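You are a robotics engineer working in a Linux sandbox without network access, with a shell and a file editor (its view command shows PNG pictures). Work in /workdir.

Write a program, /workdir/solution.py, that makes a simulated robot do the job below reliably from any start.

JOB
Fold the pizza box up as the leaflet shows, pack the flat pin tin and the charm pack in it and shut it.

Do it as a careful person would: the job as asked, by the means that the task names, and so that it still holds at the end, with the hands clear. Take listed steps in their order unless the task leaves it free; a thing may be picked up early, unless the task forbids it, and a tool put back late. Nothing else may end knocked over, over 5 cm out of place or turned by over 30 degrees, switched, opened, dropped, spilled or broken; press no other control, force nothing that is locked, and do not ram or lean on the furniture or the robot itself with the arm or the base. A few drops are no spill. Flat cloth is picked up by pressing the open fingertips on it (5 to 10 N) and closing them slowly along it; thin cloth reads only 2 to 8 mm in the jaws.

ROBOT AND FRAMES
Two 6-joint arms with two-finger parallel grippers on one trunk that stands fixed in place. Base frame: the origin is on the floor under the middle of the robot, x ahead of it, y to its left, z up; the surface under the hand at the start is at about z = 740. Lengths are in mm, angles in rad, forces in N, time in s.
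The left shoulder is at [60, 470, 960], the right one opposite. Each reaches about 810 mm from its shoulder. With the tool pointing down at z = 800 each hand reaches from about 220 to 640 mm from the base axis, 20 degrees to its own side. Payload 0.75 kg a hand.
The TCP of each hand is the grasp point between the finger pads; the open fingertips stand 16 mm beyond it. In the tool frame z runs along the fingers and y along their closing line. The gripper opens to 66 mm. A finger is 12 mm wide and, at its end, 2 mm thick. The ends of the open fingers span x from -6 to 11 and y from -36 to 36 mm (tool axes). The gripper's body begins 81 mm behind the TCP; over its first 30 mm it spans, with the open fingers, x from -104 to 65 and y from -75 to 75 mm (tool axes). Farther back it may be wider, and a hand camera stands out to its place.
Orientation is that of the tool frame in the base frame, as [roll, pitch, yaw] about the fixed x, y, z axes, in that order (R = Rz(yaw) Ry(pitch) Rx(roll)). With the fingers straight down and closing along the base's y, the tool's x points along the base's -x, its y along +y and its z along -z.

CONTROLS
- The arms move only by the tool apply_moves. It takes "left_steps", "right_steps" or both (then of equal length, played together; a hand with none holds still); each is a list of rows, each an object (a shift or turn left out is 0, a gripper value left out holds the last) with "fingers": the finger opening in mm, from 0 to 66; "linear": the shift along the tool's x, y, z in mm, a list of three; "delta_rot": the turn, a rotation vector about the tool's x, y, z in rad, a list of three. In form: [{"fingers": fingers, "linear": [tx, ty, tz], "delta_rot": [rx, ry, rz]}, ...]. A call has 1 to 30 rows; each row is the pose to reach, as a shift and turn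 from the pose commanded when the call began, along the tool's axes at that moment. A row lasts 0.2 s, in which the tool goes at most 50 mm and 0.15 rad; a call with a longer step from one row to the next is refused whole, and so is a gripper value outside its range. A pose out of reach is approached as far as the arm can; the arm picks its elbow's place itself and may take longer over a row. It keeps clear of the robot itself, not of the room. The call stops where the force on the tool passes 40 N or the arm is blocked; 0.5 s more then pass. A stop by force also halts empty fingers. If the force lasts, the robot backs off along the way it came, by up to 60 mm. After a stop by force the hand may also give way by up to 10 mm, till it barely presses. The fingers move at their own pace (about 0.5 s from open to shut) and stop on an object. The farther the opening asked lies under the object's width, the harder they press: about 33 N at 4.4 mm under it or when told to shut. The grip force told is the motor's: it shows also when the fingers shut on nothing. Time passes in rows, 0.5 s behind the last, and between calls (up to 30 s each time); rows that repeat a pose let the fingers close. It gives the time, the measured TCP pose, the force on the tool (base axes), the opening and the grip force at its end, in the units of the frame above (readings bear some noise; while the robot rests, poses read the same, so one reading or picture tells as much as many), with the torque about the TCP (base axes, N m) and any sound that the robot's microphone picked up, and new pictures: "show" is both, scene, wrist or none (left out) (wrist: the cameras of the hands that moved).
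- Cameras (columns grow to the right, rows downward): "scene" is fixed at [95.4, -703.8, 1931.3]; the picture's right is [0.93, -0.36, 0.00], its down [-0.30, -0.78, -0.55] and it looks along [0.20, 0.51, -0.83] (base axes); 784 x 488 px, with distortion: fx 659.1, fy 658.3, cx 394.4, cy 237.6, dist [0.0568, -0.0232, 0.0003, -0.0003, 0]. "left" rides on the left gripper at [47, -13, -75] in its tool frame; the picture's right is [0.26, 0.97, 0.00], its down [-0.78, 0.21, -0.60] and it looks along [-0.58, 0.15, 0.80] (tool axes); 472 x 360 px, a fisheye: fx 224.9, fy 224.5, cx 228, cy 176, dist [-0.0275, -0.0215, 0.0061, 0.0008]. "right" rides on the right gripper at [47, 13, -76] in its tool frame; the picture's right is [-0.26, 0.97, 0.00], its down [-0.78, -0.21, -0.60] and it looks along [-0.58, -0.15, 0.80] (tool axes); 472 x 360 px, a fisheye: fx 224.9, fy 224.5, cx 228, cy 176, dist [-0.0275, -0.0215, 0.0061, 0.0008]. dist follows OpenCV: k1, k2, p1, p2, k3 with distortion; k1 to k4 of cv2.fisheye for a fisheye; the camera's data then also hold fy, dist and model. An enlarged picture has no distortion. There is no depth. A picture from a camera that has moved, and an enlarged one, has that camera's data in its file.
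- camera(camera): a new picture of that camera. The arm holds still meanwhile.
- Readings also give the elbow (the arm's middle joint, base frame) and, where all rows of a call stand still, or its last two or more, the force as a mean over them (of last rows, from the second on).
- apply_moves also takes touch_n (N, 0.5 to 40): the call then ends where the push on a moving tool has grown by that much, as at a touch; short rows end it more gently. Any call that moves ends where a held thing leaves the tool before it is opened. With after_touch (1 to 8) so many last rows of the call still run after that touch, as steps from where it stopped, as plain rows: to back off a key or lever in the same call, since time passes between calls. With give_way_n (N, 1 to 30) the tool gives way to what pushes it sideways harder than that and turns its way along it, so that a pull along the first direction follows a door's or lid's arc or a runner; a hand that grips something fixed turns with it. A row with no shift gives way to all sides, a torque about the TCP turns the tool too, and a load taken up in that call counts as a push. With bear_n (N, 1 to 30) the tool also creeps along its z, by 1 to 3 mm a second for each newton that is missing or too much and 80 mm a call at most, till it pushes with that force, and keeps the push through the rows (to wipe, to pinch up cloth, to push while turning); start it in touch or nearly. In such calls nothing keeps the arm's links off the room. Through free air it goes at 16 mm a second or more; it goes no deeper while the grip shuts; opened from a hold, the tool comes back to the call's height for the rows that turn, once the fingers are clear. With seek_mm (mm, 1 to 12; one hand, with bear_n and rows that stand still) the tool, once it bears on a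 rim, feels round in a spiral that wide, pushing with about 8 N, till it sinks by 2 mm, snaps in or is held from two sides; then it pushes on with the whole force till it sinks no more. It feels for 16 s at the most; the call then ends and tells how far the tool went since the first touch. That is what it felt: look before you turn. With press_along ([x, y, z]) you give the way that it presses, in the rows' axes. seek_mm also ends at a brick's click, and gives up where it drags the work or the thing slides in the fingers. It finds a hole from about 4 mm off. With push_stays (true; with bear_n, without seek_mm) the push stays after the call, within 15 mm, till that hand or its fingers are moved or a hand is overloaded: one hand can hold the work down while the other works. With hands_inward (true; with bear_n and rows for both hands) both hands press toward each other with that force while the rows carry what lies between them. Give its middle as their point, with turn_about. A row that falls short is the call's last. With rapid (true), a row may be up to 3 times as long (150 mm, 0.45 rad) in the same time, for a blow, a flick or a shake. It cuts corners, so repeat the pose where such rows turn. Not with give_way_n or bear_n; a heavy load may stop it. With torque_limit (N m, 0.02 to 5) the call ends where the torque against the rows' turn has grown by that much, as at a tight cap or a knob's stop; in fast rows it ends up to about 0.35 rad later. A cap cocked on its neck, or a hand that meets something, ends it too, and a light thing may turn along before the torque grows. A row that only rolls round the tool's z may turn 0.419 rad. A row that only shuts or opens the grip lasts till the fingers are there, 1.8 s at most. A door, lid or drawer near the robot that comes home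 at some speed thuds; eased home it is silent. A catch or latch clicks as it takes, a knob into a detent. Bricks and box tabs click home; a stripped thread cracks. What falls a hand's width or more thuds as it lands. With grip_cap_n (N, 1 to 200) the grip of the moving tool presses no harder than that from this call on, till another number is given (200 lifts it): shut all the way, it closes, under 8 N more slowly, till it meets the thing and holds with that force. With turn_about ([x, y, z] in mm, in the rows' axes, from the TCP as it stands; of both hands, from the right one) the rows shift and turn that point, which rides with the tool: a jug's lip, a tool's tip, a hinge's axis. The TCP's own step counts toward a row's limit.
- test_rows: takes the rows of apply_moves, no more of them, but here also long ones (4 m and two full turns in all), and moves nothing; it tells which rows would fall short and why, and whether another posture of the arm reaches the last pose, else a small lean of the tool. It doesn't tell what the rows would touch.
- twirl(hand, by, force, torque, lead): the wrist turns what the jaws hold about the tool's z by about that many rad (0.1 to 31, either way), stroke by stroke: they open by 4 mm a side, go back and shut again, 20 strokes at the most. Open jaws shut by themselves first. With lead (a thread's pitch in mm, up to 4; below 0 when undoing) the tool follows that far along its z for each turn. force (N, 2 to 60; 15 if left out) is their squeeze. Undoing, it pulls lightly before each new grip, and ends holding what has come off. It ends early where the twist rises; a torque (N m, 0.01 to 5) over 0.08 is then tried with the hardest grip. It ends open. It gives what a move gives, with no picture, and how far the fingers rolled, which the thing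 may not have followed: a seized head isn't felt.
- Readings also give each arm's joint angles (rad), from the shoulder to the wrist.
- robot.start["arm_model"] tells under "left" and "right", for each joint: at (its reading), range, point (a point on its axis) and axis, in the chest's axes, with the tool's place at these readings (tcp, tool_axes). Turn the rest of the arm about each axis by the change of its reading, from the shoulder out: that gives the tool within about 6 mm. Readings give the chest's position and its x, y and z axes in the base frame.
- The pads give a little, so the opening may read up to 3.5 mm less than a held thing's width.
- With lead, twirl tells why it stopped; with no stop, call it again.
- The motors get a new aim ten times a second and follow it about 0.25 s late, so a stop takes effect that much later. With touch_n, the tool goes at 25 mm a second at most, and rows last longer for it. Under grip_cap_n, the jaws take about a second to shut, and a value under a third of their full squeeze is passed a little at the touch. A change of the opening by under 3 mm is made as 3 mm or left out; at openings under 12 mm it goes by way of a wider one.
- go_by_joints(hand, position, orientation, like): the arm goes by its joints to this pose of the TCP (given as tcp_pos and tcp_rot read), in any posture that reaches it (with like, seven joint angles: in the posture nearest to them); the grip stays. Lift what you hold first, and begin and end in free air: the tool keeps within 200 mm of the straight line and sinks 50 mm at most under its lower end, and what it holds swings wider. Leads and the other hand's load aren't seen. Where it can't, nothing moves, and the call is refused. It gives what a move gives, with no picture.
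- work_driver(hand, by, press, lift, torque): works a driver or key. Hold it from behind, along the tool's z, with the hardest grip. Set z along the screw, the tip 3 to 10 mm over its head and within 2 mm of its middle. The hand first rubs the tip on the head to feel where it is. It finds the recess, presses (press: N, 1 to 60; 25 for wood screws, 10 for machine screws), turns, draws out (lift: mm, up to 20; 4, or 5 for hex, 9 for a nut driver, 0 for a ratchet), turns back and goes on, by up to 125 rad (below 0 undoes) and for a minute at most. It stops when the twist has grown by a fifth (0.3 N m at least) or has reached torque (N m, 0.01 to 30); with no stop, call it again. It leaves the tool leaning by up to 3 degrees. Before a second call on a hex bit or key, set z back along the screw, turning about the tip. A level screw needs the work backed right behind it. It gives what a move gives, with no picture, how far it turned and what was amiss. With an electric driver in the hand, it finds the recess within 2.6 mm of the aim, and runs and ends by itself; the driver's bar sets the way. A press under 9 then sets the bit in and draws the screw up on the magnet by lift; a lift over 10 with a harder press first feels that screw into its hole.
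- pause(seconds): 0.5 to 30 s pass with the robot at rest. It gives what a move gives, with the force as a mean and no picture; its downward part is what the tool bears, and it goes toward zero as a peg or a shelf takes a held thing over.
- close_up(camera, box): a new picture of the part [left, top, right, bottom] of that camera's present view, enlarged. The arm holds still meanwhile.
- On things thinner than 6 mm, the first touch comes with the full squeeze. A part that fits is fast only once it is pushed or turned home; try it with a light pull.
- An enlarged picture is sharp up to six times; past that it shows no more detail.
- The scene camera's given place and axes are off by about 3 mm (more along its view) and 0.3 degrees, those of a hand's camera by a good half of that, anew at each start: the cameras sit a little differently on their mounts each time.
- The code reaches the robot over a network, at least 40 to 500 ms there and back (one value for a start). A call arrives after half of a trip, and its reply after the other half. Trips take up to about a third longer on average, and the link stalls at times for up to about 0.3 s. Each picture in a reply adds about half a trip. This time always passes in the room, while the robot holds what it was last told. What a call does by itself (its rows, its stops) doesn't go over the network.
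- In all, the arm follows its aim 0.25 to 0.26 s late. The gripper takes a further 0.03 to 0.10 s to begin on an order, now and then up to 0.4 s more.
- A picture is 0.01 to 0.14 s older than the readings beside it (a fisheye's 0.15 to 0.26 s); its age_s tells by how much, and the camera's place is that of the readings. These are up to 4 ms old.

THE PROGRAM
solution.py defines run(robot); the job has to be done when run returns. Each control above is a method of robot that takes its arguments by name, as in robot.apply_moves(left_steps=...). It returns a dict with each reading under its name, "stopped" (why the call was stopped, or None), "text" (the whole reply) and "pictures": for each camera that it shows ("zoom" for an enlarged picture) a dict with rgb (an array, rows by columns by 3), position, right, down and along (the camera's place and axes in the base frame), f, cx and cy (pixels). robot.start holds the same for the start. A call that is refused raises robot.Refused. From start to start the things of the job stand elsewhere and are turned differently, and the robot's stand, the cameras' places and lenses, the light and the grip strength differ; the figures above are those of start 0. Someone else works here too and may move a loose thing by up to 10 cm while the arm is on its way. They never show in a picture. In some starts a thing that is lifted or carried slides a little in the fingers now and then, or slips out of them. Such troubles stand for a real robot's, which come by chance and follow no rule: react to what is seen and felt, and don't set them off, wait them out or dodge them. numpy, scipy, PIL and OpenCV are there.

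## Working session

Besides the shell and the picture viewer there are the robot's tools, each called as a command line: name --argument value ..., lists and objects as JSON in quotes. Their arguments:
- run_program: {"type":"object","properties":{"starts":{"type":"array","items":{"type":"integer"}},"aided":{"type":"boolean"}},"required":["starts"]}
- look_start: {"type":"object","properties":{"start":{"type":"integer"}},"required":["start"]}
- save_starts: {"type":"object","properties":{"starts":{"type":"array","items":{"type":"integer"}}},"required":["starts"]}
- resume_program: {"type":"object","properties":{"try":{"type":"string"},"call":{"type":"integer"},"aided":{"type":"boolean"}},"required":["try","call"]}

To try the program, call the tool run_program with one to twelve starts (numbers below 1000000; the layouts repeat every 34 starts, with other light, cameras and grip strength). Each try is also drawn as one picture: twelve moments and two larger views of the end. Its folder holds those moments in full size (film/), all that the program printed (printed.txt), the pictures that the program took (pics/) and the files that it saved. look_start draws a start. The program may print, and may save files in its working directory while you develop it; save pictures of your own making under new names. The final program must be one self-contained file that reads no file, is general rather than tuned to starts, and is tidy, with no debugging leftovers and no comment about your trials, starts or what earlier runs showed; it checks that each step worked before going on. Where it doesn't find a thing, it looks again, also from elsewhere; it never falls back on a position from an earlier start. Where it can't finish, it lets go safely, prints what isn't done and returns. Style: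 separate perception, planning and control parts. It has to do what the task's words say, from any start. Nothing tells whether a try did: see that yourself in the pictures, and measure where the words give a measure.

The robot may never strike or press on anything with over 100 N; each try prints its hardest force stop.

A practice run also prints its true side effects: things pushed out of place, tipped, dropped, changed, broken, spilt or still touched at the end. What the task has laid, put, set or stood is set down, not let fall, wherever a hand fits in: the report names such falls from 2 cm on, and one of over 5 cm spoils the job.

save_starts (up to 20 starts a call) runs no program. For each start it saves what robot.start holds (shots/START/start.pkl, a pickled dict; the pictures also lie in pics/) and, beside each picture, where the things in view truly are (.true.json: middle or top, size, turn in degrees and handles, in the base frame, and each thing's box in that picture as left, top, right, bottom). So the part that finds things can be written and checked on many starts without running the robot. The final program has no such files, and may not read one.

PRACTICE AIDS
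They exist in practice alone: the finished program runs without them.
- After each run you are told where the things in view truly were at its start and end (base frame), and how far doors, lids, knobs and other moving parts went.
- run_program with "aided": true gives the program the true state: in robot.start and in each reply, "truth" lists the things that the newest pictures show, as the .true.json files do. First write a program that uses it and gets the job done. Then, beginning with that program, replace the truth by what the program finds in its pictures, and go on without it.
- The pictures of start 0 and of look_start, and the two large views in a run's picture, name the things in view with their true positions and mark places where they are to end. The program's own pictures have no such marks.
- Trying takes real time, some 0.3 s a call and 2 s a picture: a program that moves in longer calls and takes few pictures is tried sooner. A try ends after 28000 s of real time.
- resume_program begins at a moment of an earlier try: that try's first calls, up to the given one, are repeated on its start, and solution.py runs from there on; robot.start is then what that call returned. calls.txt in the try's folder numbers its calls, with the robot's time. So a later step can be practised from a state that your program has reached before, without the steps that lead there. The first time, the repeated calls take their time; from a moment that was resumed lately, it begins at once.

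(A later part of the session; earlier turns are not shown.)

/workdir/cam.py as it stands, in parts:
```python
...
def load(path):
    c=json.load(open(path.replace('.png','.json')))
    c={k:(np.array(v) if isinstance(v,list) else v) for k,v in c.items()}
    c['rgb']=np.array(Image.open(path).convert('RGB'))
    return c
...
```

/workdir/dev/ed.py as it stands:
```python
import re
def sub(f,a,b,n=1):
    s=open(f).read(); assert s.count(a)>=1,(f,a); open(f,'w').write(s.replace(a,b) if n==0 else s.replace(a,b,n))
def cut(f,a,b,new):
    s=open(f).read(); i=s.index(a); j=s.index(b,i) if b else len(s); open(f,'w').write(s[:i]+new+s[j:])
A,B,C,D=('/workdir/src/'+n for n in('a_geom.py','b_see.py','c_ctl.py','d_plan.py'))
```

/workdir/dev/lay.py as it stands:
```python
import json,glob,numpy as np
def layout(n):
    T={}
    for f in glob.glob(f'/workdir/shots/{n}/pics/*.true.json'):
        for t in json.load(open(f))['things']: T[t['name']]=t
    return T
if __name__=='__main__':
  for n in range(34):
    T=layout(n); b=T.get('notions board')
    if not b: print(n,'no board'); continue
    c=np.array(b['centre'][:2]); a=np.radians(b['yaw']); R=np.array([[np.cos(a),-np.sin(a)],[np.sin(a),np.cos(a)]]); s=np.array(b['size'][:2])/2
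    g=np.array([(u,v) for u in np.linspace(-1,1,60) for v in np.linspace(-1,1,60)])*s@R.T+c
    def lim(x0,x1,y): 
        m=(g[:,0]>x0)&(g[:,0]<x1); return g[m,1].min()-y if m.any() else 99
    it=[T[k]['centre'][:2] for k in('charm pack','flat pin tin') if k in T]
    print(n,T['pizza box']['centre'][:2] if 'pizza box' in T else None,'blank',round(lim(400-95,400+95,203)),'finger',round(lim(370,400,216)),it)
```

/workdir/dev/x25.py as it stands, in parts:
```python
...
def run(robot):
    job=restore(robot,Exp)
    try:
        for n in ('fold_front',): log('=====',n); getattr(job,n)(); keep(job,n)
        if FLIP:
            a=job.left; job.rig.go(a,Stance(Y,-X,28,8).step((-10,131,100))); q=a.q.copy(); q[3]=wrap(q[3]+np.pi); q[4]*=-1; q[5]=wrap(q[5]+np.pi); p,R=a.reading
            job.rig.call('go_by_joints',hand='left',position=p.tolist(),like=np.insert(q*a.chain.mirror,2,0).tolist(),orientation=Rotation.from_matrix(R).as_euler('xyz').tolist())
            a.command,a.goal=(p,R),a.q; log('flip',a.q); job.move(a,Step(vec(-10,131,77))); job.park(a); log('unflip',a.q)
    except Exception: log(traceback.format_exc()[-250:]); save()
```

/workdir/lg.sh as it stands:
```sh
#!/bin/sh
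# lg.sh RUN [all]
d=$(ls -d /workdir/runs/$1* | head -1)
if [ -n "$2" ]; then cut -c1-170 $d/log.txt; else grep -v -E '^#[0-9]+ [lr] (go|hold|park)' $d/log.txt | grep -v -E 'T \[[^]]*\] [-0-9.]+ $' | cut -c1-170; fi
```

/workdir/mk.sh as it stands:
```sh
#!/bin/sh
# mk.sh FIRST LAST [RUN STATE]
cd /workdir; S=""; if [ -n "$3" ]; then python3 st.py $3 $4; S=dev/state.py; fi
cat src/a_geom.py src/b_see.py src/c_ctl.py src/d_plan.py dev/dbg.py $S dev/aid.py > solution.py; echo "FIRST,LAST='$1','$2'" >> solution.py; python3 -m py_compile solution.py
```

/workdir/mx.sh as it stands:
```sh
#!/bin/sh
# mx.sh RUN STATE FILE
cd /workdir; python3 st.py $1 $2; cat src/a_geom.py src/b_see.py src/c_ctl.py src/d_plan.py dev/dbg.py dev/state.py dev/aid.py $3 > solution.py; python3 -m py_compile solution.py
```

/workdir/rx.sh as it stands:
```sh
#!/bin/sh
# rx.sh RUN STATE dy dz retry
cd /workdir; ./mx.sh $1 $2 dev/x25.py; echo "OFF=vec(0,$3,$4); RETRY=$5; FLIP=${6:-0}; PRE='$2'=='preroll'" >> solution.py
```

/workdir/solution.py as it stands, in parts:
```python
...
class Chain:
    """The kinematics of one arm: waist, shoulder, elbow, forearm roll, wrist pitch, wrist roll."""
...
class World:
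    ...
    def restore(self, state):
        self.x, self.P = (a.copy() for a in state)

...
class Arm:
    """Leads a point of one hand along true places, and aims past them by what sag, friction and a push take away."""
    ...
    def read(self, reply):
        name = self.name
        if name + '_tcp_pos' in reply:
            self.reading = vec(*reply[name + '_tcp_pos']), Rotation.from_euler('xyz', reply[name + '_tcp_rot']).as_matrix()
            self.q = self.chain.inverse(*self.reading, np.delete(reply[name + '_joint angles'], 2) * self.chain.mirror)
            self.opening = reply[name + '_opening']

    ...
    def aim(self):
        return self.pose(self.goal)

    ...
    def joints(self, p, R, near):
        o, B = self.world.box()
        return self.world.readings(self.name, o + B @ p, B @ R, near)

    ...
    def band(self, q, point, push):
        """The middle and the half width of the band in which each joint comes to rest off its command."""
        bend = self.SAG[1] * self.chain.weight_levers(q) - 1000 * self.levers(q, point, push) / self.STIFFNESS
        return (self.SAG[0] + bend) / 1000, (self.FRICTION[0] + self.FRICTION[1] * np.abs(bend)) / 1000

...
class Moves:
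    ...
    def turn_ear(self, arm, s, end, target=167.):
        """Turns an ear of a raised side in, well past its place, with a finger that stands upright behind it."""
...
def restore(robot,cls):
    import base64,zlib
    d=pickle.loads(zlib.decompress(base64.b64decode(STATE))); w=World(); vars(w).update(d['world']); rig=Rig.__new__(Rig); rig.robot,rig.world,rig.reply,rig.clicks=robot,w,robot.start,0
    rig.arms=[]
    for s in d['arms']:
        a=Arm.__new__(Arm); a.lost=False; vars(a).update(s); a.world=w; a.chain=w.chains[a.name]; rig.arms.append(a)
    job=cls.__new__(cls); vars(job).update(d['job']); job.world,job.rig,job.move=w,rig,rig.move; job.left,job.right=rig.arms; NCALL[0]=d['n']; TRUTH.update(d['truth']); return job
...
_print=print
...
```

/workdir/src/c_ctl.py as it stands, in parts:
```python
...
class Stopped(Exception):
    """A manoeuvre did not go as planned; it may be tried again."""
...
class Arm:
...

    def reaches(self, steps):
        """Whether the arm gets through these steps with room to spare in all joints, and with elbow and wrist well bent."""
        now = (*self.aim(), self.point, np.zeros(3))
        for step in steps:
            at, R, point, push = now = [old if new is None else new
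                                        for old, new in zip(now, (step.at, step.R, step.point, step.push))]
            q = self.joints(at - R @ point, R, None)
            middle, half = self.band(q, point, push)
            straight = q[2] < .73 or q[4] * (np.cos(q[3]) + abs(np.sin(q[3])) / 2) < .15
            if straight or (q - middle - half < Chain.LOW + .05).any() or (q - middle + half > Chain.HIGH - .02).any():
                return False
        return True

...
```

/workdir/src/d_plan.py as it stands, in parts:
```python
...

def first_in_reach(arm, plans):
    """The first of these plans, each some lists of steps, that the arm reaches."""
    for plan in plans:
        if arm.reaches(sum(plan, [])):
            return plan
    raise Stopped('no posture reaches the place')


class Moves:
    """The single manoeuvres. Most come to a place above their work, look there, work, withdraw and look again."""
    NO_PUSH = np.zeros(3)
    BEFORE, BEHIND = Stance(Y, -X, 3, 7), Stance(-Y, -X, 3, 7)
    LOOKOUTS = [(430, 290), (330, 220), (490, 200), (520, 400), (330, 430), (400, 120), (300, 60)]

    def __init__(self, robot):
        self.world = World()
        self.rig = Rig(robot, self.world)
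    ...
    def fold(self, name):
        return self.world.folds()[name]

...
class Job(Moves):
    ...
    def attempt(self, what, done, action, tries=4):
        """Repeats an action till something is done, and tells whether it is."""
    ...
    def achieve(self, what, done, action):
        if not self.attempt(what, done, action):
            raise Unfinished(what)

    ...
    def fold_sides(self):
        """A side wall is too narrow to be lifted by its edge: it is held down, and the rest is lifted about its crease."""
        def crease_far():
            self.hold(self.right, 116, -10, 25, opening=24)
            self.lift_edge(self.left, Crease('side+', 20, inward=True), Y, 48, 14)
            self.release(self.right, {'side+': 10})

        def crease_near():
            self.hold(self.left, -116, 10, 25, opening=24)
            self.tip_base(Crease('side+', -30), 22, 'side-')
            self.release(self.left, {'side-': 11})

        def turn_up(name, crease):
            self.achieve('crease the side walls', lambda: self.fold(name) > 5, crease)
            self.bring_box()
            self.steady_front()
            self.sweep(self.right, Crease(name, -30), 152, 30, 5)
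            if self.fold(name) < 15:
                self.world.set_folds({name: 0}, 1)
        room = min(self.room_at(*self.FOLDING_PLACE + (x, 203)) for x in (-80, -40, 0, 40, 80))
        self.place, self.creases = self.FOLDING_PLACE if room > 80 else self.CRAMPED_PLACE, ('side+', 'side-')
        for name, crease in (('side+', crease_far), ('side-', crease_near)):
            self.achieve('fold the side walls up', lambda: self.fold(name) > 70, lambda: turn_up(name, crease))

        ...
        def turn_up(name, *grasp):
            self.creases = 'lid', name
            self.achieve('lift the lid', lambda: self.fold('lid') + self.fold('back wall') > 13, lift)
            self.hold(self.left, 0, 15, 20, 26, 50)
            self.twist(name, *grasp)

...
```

run_program --starts '[12,15]' --aided true

```text
start 12: the program ran to its end; ended at 261 s after 165 calls; force stops 0; side effects: none; picture: runs/113_start12/film.png
truly, at the start (base frame, mm): pizza box middle [390.0, -40.0, 741.0], turned 180.0 degrees; flat pin tin middle [295.0, 274.0, 756.0], turned -19.0 degrees; pizza box inside top [390.0, -42.0, 743.0], turned 180.0 degrees; charm pack middle [319.0, 365.0, 756.0], turned -10.0 degrees; notions board middle [307.0, 320.0, 744.0], turned -15.0 degrees; pizza box right side middle [274.0, -40.0, 741.0], turned to 0.0 degrees (shut 90.0, open 0.0); pizza box back wall middle [390.0, -162.0, 741.0], turned to -0.0 degrees (shut 90.0, open 0.0); pizza box right back ear middle [274.0, -161.0, 741.0], turned to 0.0 degrees (shut 90.0, open 0.0); pizza box front wall middle [390.0, 81.0, 741.0], turned to -0.0 degrees (shut 90.0, open 0.0); pizza box inner wall middle [390.0, 136.0, 741.0], turned to 0.0 degrees (shut 90.0,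 open 0.0); pizza box left side middle [506.0, -40.0, 741.0], turned to 0.0 degrees (shut 90.0, open 0.0); pizza box right front ear middle [274.0, 82.0, 741.0], turned to -0.0 degrees (shut 90.0, open 0.0); pizza box wall top middle [390.0, 109.0, 741.0], turned to -0.0 degrees (shut 90.0, open 0.0); pizza box left back ear middle [506.0, -161.0, 741.0], turned to 0.0 degrees (shut 90.0, open 0.0); pizza box left front ear middle [506.0, 82.0, 741.0], turned to -0.0 degrees (shut 90.0, open 0.0); pizza box lid middle [390.0, -278.0, 741.0], turned to 0.0 degrees (shut 90.0, open 0.0)
truly, at the end (base frame, mm): pizza box middle [399.0, -99.0, 742.0], turned 178.0 degrees; flat pin tin middle [295.0, 274.0, 756.0], turned -19.0 degrees; pizza box inside top [399.0, -101.0, 743.0], turned 178.0 degrees; charm pack middle [319.0, 365.0, 756.0], turned -10.0 degrees; pizza box lid middle [389.0, -336.0, 742.0], turned to -0.8 degrees (shut 90.0, open 0.0); pizza box lid flap middle [385.0, -448.0, 742.0], turned to 0.1 degrees (shut 90.0, open 0.0); pizza box inner wall middle [406.0, 77.0, 742.0], turned to 0.0 degrees (shut 90.0, open 0.0); pizza box right lid wing middle [283.0, -335.0, 742.0], turned to 1.4 degrees (shut 90.0, open 0.0); pizza box wall top middle [405.0, 50.0, 742.0], turned to 0.1 degrees (shut 90.0, open 0.0); pizza box left lid wing middle [495.0, -344.0, 742.0], turned to 1.4 degrees (shut 90.0, open 0.0); pizza box right front ear middle [302.0, 26.0, 766.0], turned to -19.2 degrees (shut 90.0, open 0.0); pizza box front wall middle [403.0, 22.0, 742.0], turned to -0.0 degrees (shut 90.0, open 0.0); pizza box right back ear middle [292.0, -214.0, 766.0], turned to -19.4 degrees (shut 90.0, open 0.0); pizza box back wall middle [394.0, -220.0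, 742.0], turned to 0.6 degrees (shut 90.0, open 0.0); pizza box left back ear middle [464.0, -196.0, 771.0], turned to 87.7 degrees (shut 90.0, open 0.0); pizza box left front ear middle [511.0, 16.0, 763.0], turned to -23.7 degrees (shut 90.0, open 0.0)
truly, parts that move: pizza box right side turns from 90 (shut) to 0 (open) degrees: 0 at the start, -0.1 to 151.2 on the way, 87.8 at the end; pizza box back wall turns from 90 (shut) to 0 (open) degrees: -0 at the start, -0.1 to 9.8 on the way, 0.6 at the end; pizza box right back ear turns from 90 (shut) to 0 (open) degrees: 0 at the start, -36.2 to 0.2 on the way, -19.4 at the end; pizza box front wall turns from 90 (shut) to 0 (open) degrees: -0 at the start, -0 to 1.1 on the way, -0 at the end; pizza box inner wall turns from 90 (shut) to 0 (open) degrees: 0 at the start, 0 to 0 on the way, 0 at the end; pizza box left side turns from 90 (shut) to 0 (open) degrees: 0 at the start, 0 to 153 on the way, 78.8 at the end; pizza box right front ear turns from 90 (shut) to 0 (open) degrees: -0 at the start, -35.8 to 1 on the way, -19.2 at the end; pizza box wall top turns from 90 (shut) to 0 (open) degrees: -0 at the start, -0.1 to 0.1 on the way, 0.1 at the end
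Trying again to turn the ears in: no posture reaches the place
Trying again to turn the ears in: no posture reaches the place
Trying again to turn the ears in: no posture reaches the place
Trying again to turn the ears in: no posture reaches the place
ve
    raise Unfinished(what)
<run_path>.Unfinished: turn the ears in

start 15: the program ran to its end; ended at 235 s after 141 calls; force stops 0; side effects: swap box is still touched; picture: runs/113_start15/film.png
truly, at the start (base frame, mm): pizza box middle [390.0, -90.0, 741.0], turned 180.0 degrees; flat pin tin middle [503.0, 258.0, 756.0], turned 107.0 degrees; pizza box inside top [390.0, -92.0, 743.0], turned 180.0 degrees; charm pack middle [415.0, 224.0, 756.0], turned 116.0 degrees; pizza box right side middle [274.0, -90.0, 741.0], turned to 0.0 degrees (shut 90.0, open 0.0); pizza box right front ear middle [274.0, 32.0, 741.0], turned to -0.0 degrees (shut 90.0, open 0.0); pizza box right back ear middle [274.0, -211.0, 741.0], turned to 0.0 degrees (shut 90.0, open 0.0); pizza box front wall middle [390.0, 31.0, 741.0], turned to -0.0 degrees (shut 90.0, open 0.0); pizza box wall top middle [390.0, 59.0, 741.0], turned to -0.0 degrees (shut 90.0, open 0.0); pizza box back wall middle [390.0, -212.0, 741.0], turned to -0.0 degrees (shut 90.0, open 0.0); pizza box inner wall middle [390.0, 86.0, 741.0], turned to 0.0 degrees (shut 90.0, open 0.0); pizza box left side middle [506.0, -90.0, 741.0], turned to 0.0 degrees (shut 90.0, open 0.0); pizza box left front ear middle [506.0, 32.0, 741.0], turned to -0.0 degrees (shut 90.0, open 0.0); pizza box right lid wing middle [284.0, -331.0, 741.0], turned to 0.0 degrees (shut 90.0, open 0.0); pizza box left back ear middle [506.0, -211.0,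 741.0], turned to 0.0 degrees (shut 90.0, open 0.0); pizza box lid middle [390.0, -328.0, 741.0], turned to 0.0 degrees (shut 90.0, open 0.0)
truly, at the end (base frame, mm): pizza box middle [400.0, -106.0, 741.0], turned 178.0 degrees; flat pin tin middle [503.0, 258.0, 756.0], turned 107.0 degrees; pizza box inside top [400.0, -108.0, 743.0], turned 178.0 degrees; charm pack middle [415.0, 224.0, 756.0], turned 116.0 degrees; pizza box back wall middle [395.0, -227.0, 742.0], turned to 0.9 degrees (shut 90.0, open 0.0); pizza box right back ear middle [326.0, -197.0, 772.0], turned to 89.4 degrees (shut 90.0, open 0.0); pizza box left back ear middle [466.0, -203.0, 771.0], turned to 86.8 degrees (shut 90.0, open 0.0); pizza box right side middle [303.0, -102.0, 765.0], turned to 75.7 degrees (shut 90.0, open 0.0); pizza box left side middle [496.0, -110.0, 766.0], turned to 78.7 degrees (shut 90.0, open 0.0); pizza box left front ear middle [471.0, -15.0, 771.0], turned to 89.3 degrees (shut 90.0, open 0.0); pizza box right front ear middle [335.0, -8.0, 772.0], turned to 85.5 degrees (shut 90.0, open 0.0); pizza box front wall middle [405.0, 15.0, 741.0], turned to -0.0 degrees (shut 90.0, open 0.0); pizza box wall top middle [406.0, 43.0, 742.0], turned to 0.0 degrees (shut 90.0, open 0.0); pizza box inner wall middle [407.0, 70.0, 742.0], turned to -0.0 degrees (shut 90.0, open 0.0); pizza box lid middle [391.0, -343.0, 742.0], turned to -1.1 degrees (shut 90.0, open 0.0); pizza box right lid wing middle [284.0, -342.0, 742.0], turned to 1.4 degrees (shut 90.0, open 0.0)
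truly, parts that move: pizza box right side turns from 90 (shut) to 0 (open) degrees: 0 at the start, 0 to 150.2 on the way, 75.7 at the end; pizza box right front ear turns from 90 (shut) to 0 (open) degrees: -0 at the start, -32.2 to 163 on the way, 85.5 at the end; pizza box right back ear turns from 90 (shut) to 0 (open) degrees: 0 at the start, -32.5 to 166.1 on the way, 89.4 at the end; pizza box front wall turns from 90 (shut) to 0 (open) degrees: -0 at the start, -0 to 2 on the way, -0 at the end; pizza box wall top turns from 90 (shut) to 0 (open) degrees: -0 at the start, -0.1 to -0 on the way, 0 at the end; pizza box back wall turns from 90 (shut) to 0 (open) degrees: -0 at the start, -0 to 9.6 on the way, 0.9 at the end; pizza box inner wall turns from 90 (shut) to 0 (open) degrees: 0 at the start, 0 to 0 on the way, -0 at the end; pizza box left side turns from 90 (shut) to 0 (open) degrees: 0 at the start, 0 to 151 on the way, 78.7 at the end
```

```bash
cd /workdir && for s in 12 15; do ./lg.sh 113_start$s | awk '/fold_sides/{p=1} p' | grep -E "sweep|insist|turn_ear|PRINT|!#|state" | cut -c1-160; done
```

```text
  #69 S17 sweep r n208 q0.59 T [ 408. -100.] -1.3 E [ 0.3  0.7 -0.4] 
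#71 r sweep [ 55. -30.  23.] err [1.6 1.1 2.8] F [15.  4. 12.] o 65.9
#72 r insist [ 55. -30.  23.] err [-0.4  0.6  1.4] F [18.  7. 14.] o 65.9
#73 r insist [ 55. -30.  23.] err [-1.5  0.2  0.5] F [14.  3. 16.] o 65.9
#74 r insist [ 55. -30.  23.] err [-2.2  0.3 -0.8] F [13.  3. 19.] o 65.9
#75 r insist [ 55. -30.  23.] err [-3.1  0.2 -1.3] F [17.  5. 20.] o 65.9
#76 r insist [ 55. -30.  23.] err [-3.7  0.1 -2.2] F [14.  3. 22.] o 65.9
#77 r insist [ 55. -30.  23.] err [-5.3 -0.3 -3.6] F [ 7. -2. 25.] o 65.9
#78 r sweep [111. -30. 103.] err [ 0.6 -2.6  2.7] F [ 0.  1. -7.] o 65.9
  #81 S18 sweep r n268 q0.61 h0.63 T [ 400. -101.] -4.5 E [ 2.5  2.7 -0.7] side+=90(-3) front ear+=-24(+11) back ear+=-24(+13)
  #103 S23 sweep r n241 q0.74 T [ 400. -102.] -4.2 E [ 0.8 -0.1 -0.6] front ear+=-24(+8) back ear+=-24(+13)
#105 r sweep [-55. -30.  23.] err [-1.1  1.4  4.1] F [-18. -10.  20.] o 65.9
#106 r insist [-55. -30.  23.] err [0.3 1.3 2.3] F [-17.  -8.  18.] o 65.9
#107 r insist [-55. -30.  23.] err [1.6 1.4 0.4] F [-17.  -7.  21.] o 65.9
#108 r insist [-55. -30.  23.] err [ 2.4  1.3 -0.8] F [-17.  -4.  23.] o 65.9
#109 r sweep [-111.  -30.  103.] err [2.4 1.4 1.6] F [ 0. -1. -8.] o 65.9
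  #112 S24 sweep r n257 q0.65 h0.95 T [ 403. -102.] -3.0 E [-0.   1.6 -0.6] side-=88(+1) front ear-=-19(+7) front ear+=-24(+8) back ear-=-19(+7) back ear+=-24(+
== state fold_sides at call 112 clock 188.0
  #115 S25 turn_ear r n250 q0.60 T [ 403. -102.] -3.2 E [ 0.  -2.8 -0.2] front ear-=-19(+7) front ear+=-24(+8) back ear-=-19(+8) back ear+=-24(+12)
#117 r turn_ear [ 81. -57.  15.] err [-0.1  1.2 -0.7] F [-10.  -5.   4.] o 0.0
#118 r turn_ear [  58. -133.  102.] err [-0.9  0.3 -1.6] F [ 3.  2. -7.] o 65.9
  #121 S26 turn_ear r n346 q0.58 h0.62 ALT T [ 403. -102.] -3.2 E [-0.1  0.8 -0.7] side+=79(+0) front ear-=-19(+7) front ear+=-24(+8) back ear+=88(+0)
  #124 S27 turn_ear r n395 q0.62 h0.62 ALT T [ 403. -102.] -2.9 E [ 0.2 -0.  -0.1] front ear+=-24(+8)
PRINT Trying again to turn the ears in: no posture reaches the place
PRINT Trying again to turn the ears in: no posture reaches the place
PRINT Trying again to turn the ears in: no posture reaches the place
PRINT Trying again to turn the ears in: no posture reaches the place
  #57 S13 sweep r n206 q0.79 T [ 403. -105.] 0.0 E [-0.  -0.1 -0.1] 
#59 r sweep [ 55. -30.  23.] err [2.  2.  2.4] F [11.  3. 12.] o 66.0
#60 r insist [ 55. -30.  23.] err [1.  2.  1.1] F [13.  5. 15.] o 66.0
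#61 r insist [ 55. -30.  23.] err [0.  1.9 0.2] F [13.  4. 17.] o 66.0
#62 r insist [ 55. -30.  23.] err [-0.8  1.9 -0.9] F [17.  6. 19.] o 66.0
#63 r insist [ 55. -30.  23.] err [-2.   1.6 -1.8] F [11.  3. 20.] o 66.0
#64 r insist [ 55. -30.  23.] err [-3.   1.5 -2.5] F [11.  2. 22.] o 66.0
#65 r insist [ 55. -30.  23.] err [-3.3  1.6 -3.4] F [12.  3. 25.] o 66.0
#66 r sweep [111. -30. 103.] err [-0.6  1.1  0.5] F [-0.  1. -7.] o 65.7
  #69 S14 sweep r n244 q0.64 h0.70 T [ 395. -107.] -3.2 E [ 1.2  1.8 -0.1] side+=88(+1) front ear+=-18(+3) back ear+=-18(+2)
  #91 S19 sweep r n231 q0.77 T [ 395. -108.] -3.8 E [ 0.8 -0.  -0.2] 
#93 r sweep [-55. -30.  23.] err [-2.3 -0.1  2.6] F [-18.  -9.  17.] o 66.0
#94 r insist [-55. -30.  23.] err [-1.1  0.2  0.9] F [-18.  -5.  17.] o 66.0
#95 r insist [-55. -30.  23.] err [ 0.3  0.1 -0.7] F [-21.  -8.  22.] o 66.0
#96 r insist [-55. -30.  23.] err [ 1.1 -0.  -1.8] F [-21.  -7.  24.] o 66.0
#97 r sweep [-111.  -30.  103.] err [ 1.5 -0.9  2.2] F [-0. -1. -7.] o 66.0
  #100 S20 sweep r n250 q0.72 h0.90 T [ 399. -108.] -2.5 E [ 0.3  1.1 -0.1] side-=87(+1) front ear-=-16(+4) back ear-=-16(+4)
== state fold_sides at call 100 clock 163.4
  #103 S21 turn_ear r n245 q0.72 T [ 399. -108.] -2.6 E [0.6 0.3 0. ] 
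#105 r turn_ear [ 81. -57.  15.] err [-0.1  0.1 -1.6] F [-12.  -5.   5.] o 0.0
#106 r turn_ear [  58. -133.  102.] err [ 1.7 -0.   2.1] F [ 2.  1. -8.] o 66.0
  #109 S22 turn_ear r n331 q0.72 h0.71 T [ 399. -108.] -2.6 E [ 0.3  0.  -0.2] side+=76(-1) front ear-=-16(+5) back ear+=87(+1)
  #112 S23 turn_ear r n263 q0.71 T [ 399. -108.] -2.4 E [ 0.2  0.5 -0.3] 
#114 r turn_ear [-81. -57.  15.] err [ 1.4  0.2 -1.2] F [10.  3. -9.] o 0.6
#115 r turn_ear [ -58. -133.  102.] err [1.8 0.5 1.1] F [10.  4. -7.] o 65.7
  #118 S24 turn_ear r n329 q0.76 h0.92 T [ 399. -108.] -2.6 E [ 0.6  0.7 -0.1] side-=79(-1) back ear-=89(-1)
  #126 S26 turn_ear l n234 q0.75 T [ 400. -107.] -2.4 E [-0.9  1.  -0.2] 
#128 l turn_ear [81. 57. 15.] err [ 0.7 -0.1  1.6] F [-13.  12.   5.] o 0.0
#129 l turn_ear [ 58. 133. 102.] err [ 0.9 -0.6  0.9] F [12. -9. -6.] o 66.0
  #132 S27 turn_ear l n303 q0.71 h0.69 T [ 400. -106.] -2.2 E [-1.   0.6 -0. ] front ear+=89(-2)
  #135 S28 turn_ear l n341 q0.67 T [ 400. -106.] -2.2 E [-0.3  0.1 -0.1] 
#137 l turn_ear [-81.  57.  15.] err [ 2.2 -0.5  2.4] F [ 11. -14.  -6.] o 0.3
#138 l turn_ear [-58. 133. 102.] err [0.4 0.8 3.1] F [  9. -12.  -5.] o 66.0
  #141 S29 turn_ear l n284 q0.79 h0.85 T [ 400. -106.] -2.1 E [-0.3  1.1 -0.1] side-=76(-0) front ear-=86(-1)
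== state fold_ears at call 141 clock 235.2
```

```bash
cd /workdir && cat dev/dry.py; cat st.py
```

```text
import sys,os,pickle,json,glob; os.chdir('/tmp'); exec(open('/workdir/solution.py').read()); exec(open('/workdir/dev/lay.py').read().split("if __name__")[0])
class Fake:
    Refused=KeyError; start=pickle.load(open('/workdir/shots/22/start.pkl','rb'))
WORST={}; SING={}
def fplay(self,plans,**kw):
    tag=next((f.function for f in inspect.stack(0)[1:] if f.function not in ('move','play','go','approach')),'')
    for a,steps in plans.items():
        for s in steps:
            q0=a.goal; rows=a.rows([s]); a.command=rows[-1][:2]; WORST['rows']=WORST.get('rows',0)+len(rows)
            c=a.chain.inverse(*a.command,a.goal)
            if a.goal[2]<.6 or (c<Chain.LOW+.03).any() or (c>Chain.HIGH-.015).any(): _print('  LIMIT',tag,a.name,a.aim()[0],a.goal.round(2).tolist())
            for r in rows:
                q=a.chain.inverse(r[0],r[1]); g=q[4]*(np.cos(q[3])+.5*abs(np.sin(q[3]))); SING[tag,a.name]=min(SING.get((tag,a.name),9),g)
            WORST[tag,a.name]=min(WORST.get((tag,a.name),9),a.goal[2])
        a.q=a.goal; a.opening=max(a.fingers,GRIP[0]); self.clicks+=1
Rig.play=fplay; GRIP=[2.2]
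Rig.insist=Rig.sync=lambda *a: None
class Dry(Job):
    def look(self,arm,expected=(),**k): self.world.set_folds(dict(expected),1); return SimpleNamespace(share=lambda *a:1,confirms=lambda *a:1,as_expected=1)
    def feel(self,*a): pass
    def find(self,*thing,from_here=True): pass
    def spot(self): return {}
    def pack(self,thing,x):
        GRIP[0]=thing.width; super().pack(thing,x); GRIP[0]=2.2; self.things[thing]=self.world.box()
    def recover(self): raise Unfinished('recover')
def things(n):
    T=layout(n); return {t:(vec(*T[t.name]['centre']),rot_z(rad(T[t.name]['yaw']))) for t in THINGS}
if __name__=='__main__':
    job=Dry(Fake()); job.world.set_box(vec(440,-40,0),(1,1)); job.things=things(4); job.park(job.left); job.park(job.right)
    for p in job.LOOKOUTS: job.look_out(job.left,*p)
    job.look_out(job.right,420,-420)
    for name in STAGES[1:-1]:
        getattr(job,name)()
        if name=='fold_ears': job.world.set_folds(dict(zip(BOX.STRIP,(50,50,15))),1); job.roll_over(-10); job.world.set_folds(dict.fromkeys(BOX.STRIP,0),1)
    _print({k:round(float(v),2) for k,v in WORST.items() if v<.8 or k=='rows'})
    for n in range(34 if len(sys.argv)>1 else 0):
        try: job.things=things(n); job.pack_things()
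        except (KeyError,Unfinished) as e: _print(n,repr(e))
    _print({k:round(float(v),2) for k,v in SING.items() if v<.22})
import sys,glob,base64,zlib,pickle
f=sorted(glob.glob(f'/workdir/runs/{sys.argv[1]}*/state_{sys.argv[2]}.pkl'))[0]; b=open(f,'rb').read()
open('/workdir/dev/state.py','w').write('STATE=%r\n'%base64.b64encode(zlib.compress(b)).decode()); print(f.split('/')[-2],'call',pickle.loads(b)['n'])
```

```bash
cd /workdir && ./mk.sh fold_ears fold_front 113_start12 fold_sides && cat > dev/why.py <<'E'
import sys,os,pickle,json,glob; os.chdir('/tmp'); exec(open('/workdir/solution.py').read())
class Fake:
    Refused=KeyError; start=pickle.load(open('/workdir/shots/22/start.pkl','rb'))
job=restore(Fake(),Job)
def reaches(self,steps):
    now = (*self.aim(), self.point, np.zeros(3)); M=[]
    for step in steps:
        at, R, point, push = now = [old if new is None else new for old, new in zip(now, (step.at, step.R, step.point, step.push))]
        q = self.joints(at - R @ point, R, None); middle, half = self.band(q, point, push)
        M.append([q[2], q[4] * (np.cos(q[3]) + abs(np.sin(q[3])) / 2), (q-middle-half-Chain.LOW).min(), (Chain.HIGH-(q-middle+half)).min()])
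    _print(np.round(np.min(M,0),2).tolist(),np.argmin(M,0)); return False
Arm.reaches=reaches
for arm,s,end in ((job.right,-1,-1),(job.right,1,-1),(job.left,-1,1),(job.left,1,1)):
    _print(arm.name,s)
    try: job.turn_ear(arm,s,end)
    except Stopped: pass
_print(job.world.x[:40].round(3).tolist())
E
python3 dev/why.py
```

```text
113_start12 call 112
right -1
[2.07, -0.11, -0.28, -0.17] [19  1  4  3]
[2.01, -0.04, -0.27, 0.59] [19  1  1  0]
[1.95, 0.0, 1.12, 0.65] [20  1  4  0]
[2.07, 0.04, 0.07, 0.59] [19  1  1  0]
[2.11, 0.09, 0.1, 0.58] [19  1  1  0]
[2.14, 0.13, 0.07, 0.58] [19  1  1  0]
[2.17, 0.17, 0.05, 0.57] [14  1  1  0]
[2.18, 0.15, -0.09, 0.55] [14  1  1  0]
right 1
[1.35, 0.38, 0.95, 0.45] [ 0 20 19  1]
[1.28, 0.43, 1.23, 0.44] [ 0 20  0  1]
[1.21, 0.49, 1.17, 0.43] [ 0 20  0  1]
[1.46, 0.38, 0.95, 0.5] [ 0 20 19  1]
[1.56, 0.35, 0.68, 0.52] [ 0 20 20  1]
[1.64, 0.32, 0.47, 0.52] [ 0 20 20  1]
[1.7, 0.3, 0.32, 0.51] [ 0 20 20  1]
[1.72, 0.28, 0.16, 0.46] [ 0 20 20  1]
left -1
[1.34, 0.11, 1.29, 0.38] [20  1 20 20]
[1.24, 0.21, 1.19, 0.35] [20  1 20 20]
[1.12, 0.35, 1.07, 0.3] [20  3 20 20]
[1.34, 0.24, 1.29, 0.38] [20  1 20 20]
[1.42, 0.25, 1.37, 0.39] [20  1 20 20]
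[1.48, 0.24, 1.43, 0.4] [20  1 20 20]
[1.54, 0.22, 1.4, 0.4] [20  1  1 20]
[1.61, 0.12, 1.18, 0.39] [19  1  1 20]
left 1
[0.2, 0.72, 0.15, -0.15] [ 0 19  0  1]
[0.2, 0.83, 0.15, -0.16] [ 0 19  1  2]
[0.2, 0.95, 0.15, -0.15] [ 0 19  4  1]
[0.2, 0.72, 0.15, -0.06] [ 0 19  0  0]
[0.68, 0.63, 0.63, 0.15] [ 0 19  0  1]
[0.88, 0.56, 0.83, 0.2] [ 0 19  0  1]
[1.02, 0.49, 0.97, 0.2] [ 0 19  0 23]
[1.09, 0.4, 1.04, 0.18] [ 0 19  0 23]
[-0.007, -0.002, -0.003, 0.029, 0.025, 0.023, 0.005, -0.009, 0.018, 0.321, -1.385, -1.774, -0.0, -0.001, -2.614, 0.029, 1.871, 0.0, -0.001, -0.001, 0.009, 0.001, -0.002, -0.036, 0.023, 0.037, 0.004, -0.022, 0.003, -0.81, 1.592, -1.763, -0.001, -0.003, 1.703, 1.181, -0.51, -0.001, -0.002, -0.0]
```

```bash
cd /workdir && sed -i 's|q\[4\] \* (np.cos(q\[3\]) + abs(np.sin(q\[3\])) / 2)|q[4]*np.sin(max(abs(q[3]),np.pi/2))|' dev/why.py && python3 dev/why.py | head -28
```

```text
right -1
[2.07, 0.18, -0.28, -0.17] [19  0  4  3]
[2.01, 0.1, -0.27, 0.59] [19  1  1  0]
[1.95, 0.0, 1.12, 0.65] [20  1  4  0]
[2.07, 0.29, 0.07, 0.59] [19  1  1  0]
[2.11, 0.42, 0.1, 0.58] [19  0  1  0]
[2.14, 0.54, 0.07, 0.58] [19  0  1  0]
[2.17, 0.66, 0.05, 0.57] [14  0  1  0]
[2.18, 0.78, -0.09, 0.55] [14  0  1  0]
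right 1
[1.35, 0.4, 0.95, 0.45] [ 0 20 19  1]
[1.28, 0.39, 1.23, 0.44] [ 0 20  0  1]
[1.21, 0.44, 1.17, 0.43] [ 0 20  0  1]
[1.46, 0.4, 0.95, 0.5] [ 0 20 19  1]
[1.56, 0.44, 0.68, 0.52] [ 0 20 20  1]
[1.64, 0.51, 0.47, 0.52] [ 0 20 20  1]
[1.7, 0.59, 0.32, 0.51] [ 0 20 20  1]
[1.72, 0.72, 0.16, 0.46] [ 0 20 20  1]
left -1
[1.34, 0.11, 1.29, 0.38] [20  1 20 20]
[1.24, 0.2, 1.19, 0.35] [20  1 20 20]
[1.12, 0.34, 1.07, 0.3] [20  2 20 20]
[1.34, 0.24, 1.29, 0.38] [20  1 20 20]
[1.42, 0.32, 1.37, 0.39] [20  1 20 20]
[1.48, 0.41, 1.43, 0.4] [20  1 20 20]
[1.54, 0.5, 1.4, 0.4] [20  0  1 20]
[1.61, 0.57, 1.18, 0.39] [19  0  1 20]
left 1
```

```bash
cd /workdir && python3 - <<'E'
exec(open('dev/ed.py').read())
sub(C,'''    def reaches(self, steps):
        """Whether the arm gets through these steps with room to spare in all joints, and with elbow and wrist well bent."""''','''    def reaches(self, steps, wrist_bend=.15):
        """Whether the arm gets through these steps with room to spare in all joints, and with elbow and wrist well bent."""''')
sub(C,"q[4] * (np.cos(q[3]) + abs(np.sin(q[3])) / 2) < .15","q[4] * np.sin(max(abs(q[3]), np.pi / 2)) < wrist_bend")
cut(D,'def first_in_reach','class Moves:','''def first_in_reach(arm, plans):
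    """The first of these plans, each some lists of steps, that the arm reaches; at need, with a straight wrist."""
    awkward = []
    for plan in plans:
        if arm.reaches(sum(plan, [])):
            return plan
        awkward.append(plan)
    for plan in awkward:
        if arm.reaches(sum(plan, []), wrist_bend=0):
            return plan
    raise Stopped('no posture reaches the place')


''')
E
./mk.sh calibrate finish && python3 dev/dry.py; ./mk.sh fold_ears fold_ears 113_start12 fold_sides
```

```text
{'rows': 2551.0, ('sweep', 'right'): 0.73, ('stand_back', 'left'): 0.72, ('sweep', 'left'): 0.73}
{('take_wall', 'right'): 0.21, ('tip_base', 'right'): 0.16, ('turn_ear', 'right'): 0.12, ('lower_lid', 'left'): 0.2}
113_start12 call 112
```

```bash
cd /workdir && python3 - <<'E'
exec(open('dev/ed.py').read())
sub(D,'''            self.achieve('fold the side walls up', lambda: self.fold(name) > 70''','''            self.attempt('fold the side walls up', lambda: self.fold(name) > 85, lambda: turn_up(name, crease), 3)
            self.achieve('fold the side walls up', lambda: self.fold(name) > 70''')
sub('dev/x25.py',"for n in ('fold_front',):","for n in ('fold_ears','fold_front')[int(job.fold('front ear-')>60):]:")
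E
./rx.sh 113_start12 fold_sides 0 0 0
```

```text
113_start12 call 112
```

resume_program --try "113_start12" --call 112 --aided true

```text
start 12: the program ran to its end; ended at 386 s after 117 calls; force stops 0; side effects: none; picture: runs/114_start12/film.png
truly, at the start (base frame, mm): pizza box middle [390.0, -40.0, 741.0], turned 180.0 degrees; flat pin tin middle [295.0, 274.0, 756.0], turned -19.0 degrees; pizza box inside top [390.0, -42.0, 743.0], turned 180.0 degrees; charm pack middle [319.0, 365.0, 756.0], turned -10.0 degrees; notions board middle [307.0, 320.0, 744.0], turned -15.0 degrees; pizza box right side middle [274.0, -40.0, 741.0], turned to 0.0 degrees (shut 90.0, open 0.0); pizza box back wall middle [390.0, -162.0, 741.0], turned to -0.0 degrees (shut 90.0, open 0.0); pizza box right back ear middle [274.0, -161.0, 741.0], turned to 0.0 degrees (shut 90.0, open 0.0); pizza box front wall middle [390.0, 81.0, 741.0], turned to -0.0 degrees (shut 90.0, open 0.0); pizza box inner wall middle [390.0, 136.0, 741.0], turned to 0.0 degrees (shut 90.0, open 0.0); pizza box left side middle [506.0, -40.0, 741.0], turned to 0.0 degrees (shut 90.0, open 0.0); pizza box right front ear middle [274.0, 82.0, 741.0], turned to -0.0 degrees (shut 90.0, open 0.0); pizza box wall top middle [390.0, 109.0, 741.0], turned to -0.0 degrees (shut 90.0, open 0.0); pizza box left back ear middle [506.0, -161.0, 741.0], turned to 0.0 degrees (shut 90.0, open 0.0); pizza box left front ear middle [506.0, 82.0, 741.0], turned to -0.0 degrees (shut 90.0, open 0.0); pizza box lid middle [390.0, -278.0, 741.0], turned to 0.0 degrees (shut 90.0, open 0.0)
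truly, at the end (base frame, mm): pizza box middle [399.0, -98.0, 742.0], turned 179.0 degrees; flat pin tin middle [295.0, 274.0, 756.0], turned -19.0 degrees; pizza box inside top [399.0, -100.0, 743.0], turned 179.0 degrees; charm pack middle [319.0, 365.0, 756.0], turned -10.0 degrees; pizza box wall top middle [400.0, -5.0, 790.0], turned to 94.8 degrees (shut 90.0, open 0.0); pizza box front wall middle [400.0, -2.0, 766.0], turned to 89.5 degrees (shut 90.0, open 0.0); pizza box inner wall middle [400.0, -9.0, 766.0], turned to 84.3 degrees (shut 90.0, open 0.0); pizza box left side middle [490.0, -100.0, 766.0], turned to 90.8 degrees (shut 90.0, open 0.0); pizza box lid middle [395.0, -336.0, 742.0], turned to -0.7 degrees (shut 90.0, open 0.0); pizza box right side middle [307.0, -97.0, 766.0], turned to 90.2 degrees (shut 90.0, open 0.0); pizza box lid flap middle [393.0, -447.0, 742.0], turned to 0.2 degrees (shut 90.0, open 0.0); pizza box right lid wing middle [289.0, -337.0, 742.0], turned to 1.4 degrees (shut 90.0, open 0.0); pizza box left lid wing middle [501.0, -341.0, 742.0], turned to 1.3 degrees (shut 90.0, open 0.0); pizza box left back ear middle [461.0, -194.0, 766.0], turned to 87.8 degrees (shut 90.0, open 0.0); pizza box back wall middle [397.0, -220.0, 742.0], turned to 0.6 degrees (shut 90.0, open 0.0); pizza box right back ear middle [333.0, -191.0, 766.0], turned to 88.6 degrees (shut 90.0, open 0.0)
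truly, parts that move: pizza box right side turns from 90 (shut) to 0 (open) degrees: 0 at the start, -0.1 to 151.2 on the way, 90.2 at the end; pizza box back wall turns from 90 (shut) to 0 (open) degrees: -0 at the start, -0.4 to 9.8 on the way, 0.6 at the end; pizza box right back ear turns from 90 (shut) to 0 (open) degrees: 0 at the start, -36.2 to 164.7 on the way, 88.6 at the end; pizza box front wall turns from 90 (shut) to 0 (open) degrees: -0 at the start, -0 to 90.3 on the way, 89.5 at the end; pizza box inner wall turns from 90 (shut) to 0 (open) degrees: 0 at the start, 0 to 108.9 on the way, 84.3 at the end; pizza box left side turns from 90 (shut) to 0 (open) degrees: 0 at the start, 0 to 153 on the way, 90.8 at the end; pizza box right front ear turns from 90 (shut) to 0 (open) degrees: -0 at the start, -35.8 to 165.3 on the way, 89.6 at the end; pizza box wall top turns from 90 (shut) to 0 (open) degrees: -0 at the start, -0.1 to 98 on the way, 94.8 at the end
```

```bash
cd /workdir && ./lg.sh 114 | sed -E 's/T \[[^]]*\] [-0-9.]+ //' | cut -c1-150
```

```text
===== fold_ears
  #115 S0 turn_ear r n260 q0.55 E [0.1 2.6 0. ] side-=88(+2) side+=84(-0) front ear-=-19(+7) front ear+=-24(+8) back ear-=-19(+8) back ear+=-24(+11)
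#117 r turn_ear [ 81. -57.  15.] err [ 0.2  0.6 -0.2] F [-11.  -5.   5.] o 0.0
#118 r turn_ear [  58. -133.  102.] err [-1.8  0.6  0.2] F [-0.  2. -8.] o 65.9
  #121 S1 turn_ear r n338 q0.62 h0.71 E [-0.4  1.  -0.6] side+=79(-2) front ear-=-19(+8) front ear+=-24(+8) back ear-=-19(+6) back ear+=88(+0)
  #124 S2 turn_ear r n316 q0.67 E [ 0.3  0.9 -0.7] front ear-=-19(+7) front ear+=-24(+8)
#126 r turn_ear [-81. -57.  15.] err [-0.1 -0.5 -1. ] F [ 6.  2. -8.] o 0.0
#127 r turn_ear [ -58. -133.  102.] err [ 1.1  0.9 -1.2] F [ 9.  5. -7.] o 65.9
  #130 S3 turn_ear r n337 q0.59 h0.62 E [ 0.3  1.5 -0.8] side-=79(-1) front ear-=-19(+7) front ear+=-24(+8) back ear-=89(-2)
  #134 S4 hold r n189 q0.74 E [ 0.3  1.  -0.5] front ear-=-19(+7) front ear+=-24(+8)
  #138 S5 turn_ear l n252 q0.69 E [-0.3  0.2 -0.6] 
#140 l turn_ear [81. 57. 15.] err [-0.3 -2.2  4.7] F [-14.  11.   5.] o 0.0
#141 l turn_ear [ 58. 133. 102.] err [ 0.2  0.5 -0.1] F [11. -9. -6.] o 65.9
  #144 S6 turn_ear l n313 q0.72 h0.96 E [-1.3 -0.2 -0.2] side+=82(-1) front ear+=90(-2)
  #147 S7 turn_ear l n352 q0.66 E [-0.1  0.3 -0.1] 
#149 l turn_ear [-81.  57.  15.] err [-0.4  0.7 -1.3] F [ 12. -14.  -6.] o 0.0
#150 l turn_ear [-58. 133. 102.] err [-1.3  0.6 -0.9] F [  9. -11.  -6.] o 65.9
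  #153 S8 turn_ear l n299 q0.71 h0.73 E [-0.1  0.5 -0.2] front ear-=87(-1)
== state fold_ears at call 153 clock 265.1
===== fold_front
#154 r release [ -1. -67.  94.] err [-0.3  0.6 -0.3] F [-0.  1. -7.] o 19.9
  #156 S9 lift r n191 q0.86 E [-0.5  1.5 -0.5] 
  #160 S10 hold l n251 q0.81 E [-0.4  1.  -0.5] 
  #164 S11 take_wall r n259 q0.61 E [-0.2  0.9 -0.7] 
#165 r take_wall [-97. -55.  26.] err [ 1.1 -0.7  0. ] F [3. 2. 2.] o 2.0
#166 r tip_base [-97. -53.  34.] err [ 1.2 -1.3 -0.3] F [ 2. -1.  4.] o 2.0
#167 r tip_base [-97. -53. 104.] err [ 2.4 -1.5  1.2] F [ 0.  1. -8.] o 35.9
#168 l release [ 35. 134.  93.] err [ 1.6 -0.9  3.9] F [-0.  0. -6.] o 40.2
  #170 S12 lift l n279 q0.74 h0.55 E [ 0.1  0.1 -0.4] side-=85(-1) front wall=8(+1)
  #174 S13 hold r n182 q0.70 E [-0.3  0.6 -0.5] 
  #178 S14 sweep l n209 q0.77 E [-0.9 -0.1 -0.4] 
#179 l sweep [92. 60. 39.] err [-2.7 -2.5 -1.1] F [ 22. -16.  -6.] o 65.9
#180 l sweep [111.  60. 103.] err [1.6 0.2 4.1] F [-1.  1. -6.] o 65.9
  #183 S15 sweep l n381 q0.64 h0.79 E [-1.  -0.9 -0.1] side+=91(-0)
== state preroll at call 183 clock 316.2
  #186 S16 raise_strip l n247 q0.64 E [-1.4 -1.1 -0.1] 
#188 l raise_strip [-10.  93.  93.] err [ 1.5 -0.2  0.2] F [-8. 11.  3.] o 22.6
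      [89.7, 7.2, 6.3, 89.6, 89.6, 85.3, 90.7]
#192 l follow [-10.  72.  58.] err [ 2.3 -0.   4.3] F [-4.  5. 10.] o 42.9
      [90.3, 61.7, 12.2, 94.4, 89.8, 85.7, 90.7]
#196 l follow [-10.  87.  72.] err [ 0.3  2.8 -2.6] F [ 10. -10.  -4.] o 23.8
      [82.4, 47.9, 4.0, 88.6, 89.8, 86.0, 90.7]
#200 l follow [-10.  82.  60.] err [ 1.5 -0.3  0.9] F [-6.  7.  8.] o 24.6
      [86.2, 66.4, 6.0, 89.4, 89.8, 86.0, 90.7]
#204 l follow [-10.  79.  50.] err [ 1.5  0.9 -1.6] F [-7. 11. 15.] o 28.1
      [86.1, 94.4, 14.5, 89.8, 90.4, 90.0, 90.7]
#208 l follow [-10.  69.  35.] err [0.9 0.6 1.8] F [-5. 12.  8.] o 46.0
      [87.9, 98.0, 27.8, 89.8, 89.6, 90.3, 90.7]
#212 l follow [-10.  73.  19.] err [-1.2 -4.4  3.6] F [ 1. -6.  7.] o 43.3
      [88.3, 97.6, 44.9, 89.5, 89.5, 90.3, 90.7]
#217 l latch [-10.  98.  17.] err [ 0.3 -1.  -0.8] F [  6. -14.  -3.] o 8.2
#219 l latch [-10. 131.  77.] err [1.9 0.9 0.6] F [-0.  1. -7.] o 65.9
  #222 S17 latch l n411 q0.75 h0.96 E [ 1.5 -0.  -0.7] side-=90(-1) front ear-=90(-5) front wall=90(-1) wall top=77(+1) inner wall=102(-1)
  #225 S18 press_wall l n292 q0.71 E [-0.1  0.8 -0.8] 
  !#226  | heard: click, click
#226 l press_wall [ 0. 78. 53.] err [ 0.2 -2.3 -3.6] F [-9.  8. 23.] o 0.0
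#227 l press_wall [  0.  78. 123.] err [-0.7 -1.7  2.5] F [-1. -0. -6.] o 0.0
  #229 S19 press_wall l n327 q0.67 h0.98 E [-0.3  0.7 -0.4] wall top=95(-5) inner wall=84(+6)
== state fold_front at call 229 clock 385.6
```

```bash
cd /workdir && ./rx.sh 114 preroll -4 0 0 1
```

```text
114_start12 call 183
```

resume_program --try "114_start12" --call 183 --aided true

```text
start 12: the program ran to its end; ended at 402 s after 52 calls; force stops 0; side effects: none; picture: runs/115_start12/film.png
truly, at the start (base frame, mm): pizza box middle [390.0, -40.0, 741.0], turned 180.0 degrees; flat pin tin middle [295.0, 274.0, 756.0], turned -19.0 degrees; pizza box inside top [390.0, -42.0, 743.0], turned 180.0 degrees; charm pack middle [319.0, 365.0, 756.0], turned -10.0 degrees; notions board middle [307.0, 320.0, 744.0], turned -15.0 degrees; pizza box right side middle [274.0, -40.0, 741.0], turned to 0.0 degrees (shut 90.0, open 0.0); pizza box back wall middle [390.0, -162.0, 741.0], turned to -0.0 degrees (shut 90.0, open 0.0); pizza box right back ear middle [274.0, -161.0, 741.0], turned to 0.0 degrees (shut 90.0, open 0.0); pizza box front wall middle [390.0, 81.0, 741.0], turned to -0.0 degrees (shut 90.0, open 0.0); pizza box inner wall middle [390.0, 136.0, 741.0], turned to 0.0 degrees (shut 90.0, open 0.0); pizza box left side middle [506.0, -40.0, 741.0], turned to 0.0 degrees (shut 90.0, open 0.0); pizza box right front ear middle [274.0, 82.0, 741.0], turned to -0.0 degrees (shut 90.0, open 0.0); pizza box wall top middle [390.0, 109.0, 741.0], turned to -0.0 degrees (shut 90.0, open 0.0); pizza box left back ear middle [506.0, -161.0, 741.0], turned to 0.0 degrees (shut 90.0, open 0.0); pizza box left front ear middle [506.0, 82.0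, 741.0], turned to -0.0 degrees (shut 90.0, open 0.0); pizza box lid middle [390.0, -278.0, 741.0], turned to 0.0 degrees (shut 90.0, open 0.0)
truly, at the end (base frame, mm): pizza box middle [401.0, -99.0, 742.0], turned 179.0 degrees; flat pin tin middle [295.0, 274.0, 756.0], turned -19.0 degrees; pizza box inside top [400.0, -101.0, 743.0], turned 179.0 degrees; charm pack middle [319.0, 365.0, 756.0], turned -10.0 degrees; pizza box lid middle [397.0, -336.0, 742.0], turned to -0.8 degrees (shut 90.0, open 0.0); pizza box right lid wing middle [291.0, -338.0, 742.0], turned to 1.4 degrees (shut 90.0, open 0.0); pizza box lid flap middle [396.0, -448.0, 742.0], turned to 0.2 degrees (shut 90.0, open 0.0); pizza box wall top middle [402.0, -5.0, 790.0], turned to 94.8 degrees (shut 90.0, open 0.0); pizza box left lid wing middle [504.0, -341.0, 742.0], turned to 1.3 degrees (shut 90.0, open 0.0); pizza box front wall middle [402.0, -2.0, 766.0], turned to 89.5 degrees (shut 90.0, open 0.0); pizza box back wall middle [399.0, -220.0, 742.0], turned to 0.6 degrees (shut 90.0, open 0.0); pizza box right back ear middle [335.0, -192.0, 766.0], turned to 88.6 degrees (shut 90.0, open 0.0); pizza box inner wall middle [402.0, -9.0, 766.0], turned to 84.3 degrees (shut 90.0, open 0.0); notions board middle [307.0, 320.0, 744.0], turned -15.0 degrees; pizza box left back ear middle [463.0, -194.0, 766.0], turned to 87.8 degrees (shut 90.0, open 0.0); pizza box right side middle [309.0, -98.0, 766.0], turned to 90.1 degrees (shut 90.0, open 0.0)
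truly, parts that move: pizza box right side turns from 90 (shut) to 0 (open) degrees: 0 at the start, 0 to 90.1 on the way, 90.1 at the end; pizza box back wall turns from 90 (shut) to 0 (open) degrees: -0 at the start, -0.4 to 0.7 on the way, 0.6 at the end; pizza box right back ear turns from 90 (shut) to 0 (open) degrees: 0 at the start, -19.4 to 164.7 on the way, 88.6 at the end; pizza box front wall turns from 90 (shut) to 0 (open) degrees: -0 at the start, -0 to 90.5 on the way, 89.5 at the end; pizza box inner wall turns from 90 (shut) to 0 (open) degrees: 0 at the start, 0 to 109.7 on the way, 84.3 at the end; pizza box left side turns from 90 (shut) to 0 (open) degrees: 0 at the start, 0 to 92 on the way, 90.7 at the end; pizza box right front ear turns from 90 (shut) to 0 (open) degrees: -0 at the start, -19.2 to 165.3 on the way, 89.6 at the end; pizza box wall top turns from 90 (shut) to 0 (open) degrees: -0 at the start, -0 to 98.5 on the way, 94.8 at the end
```

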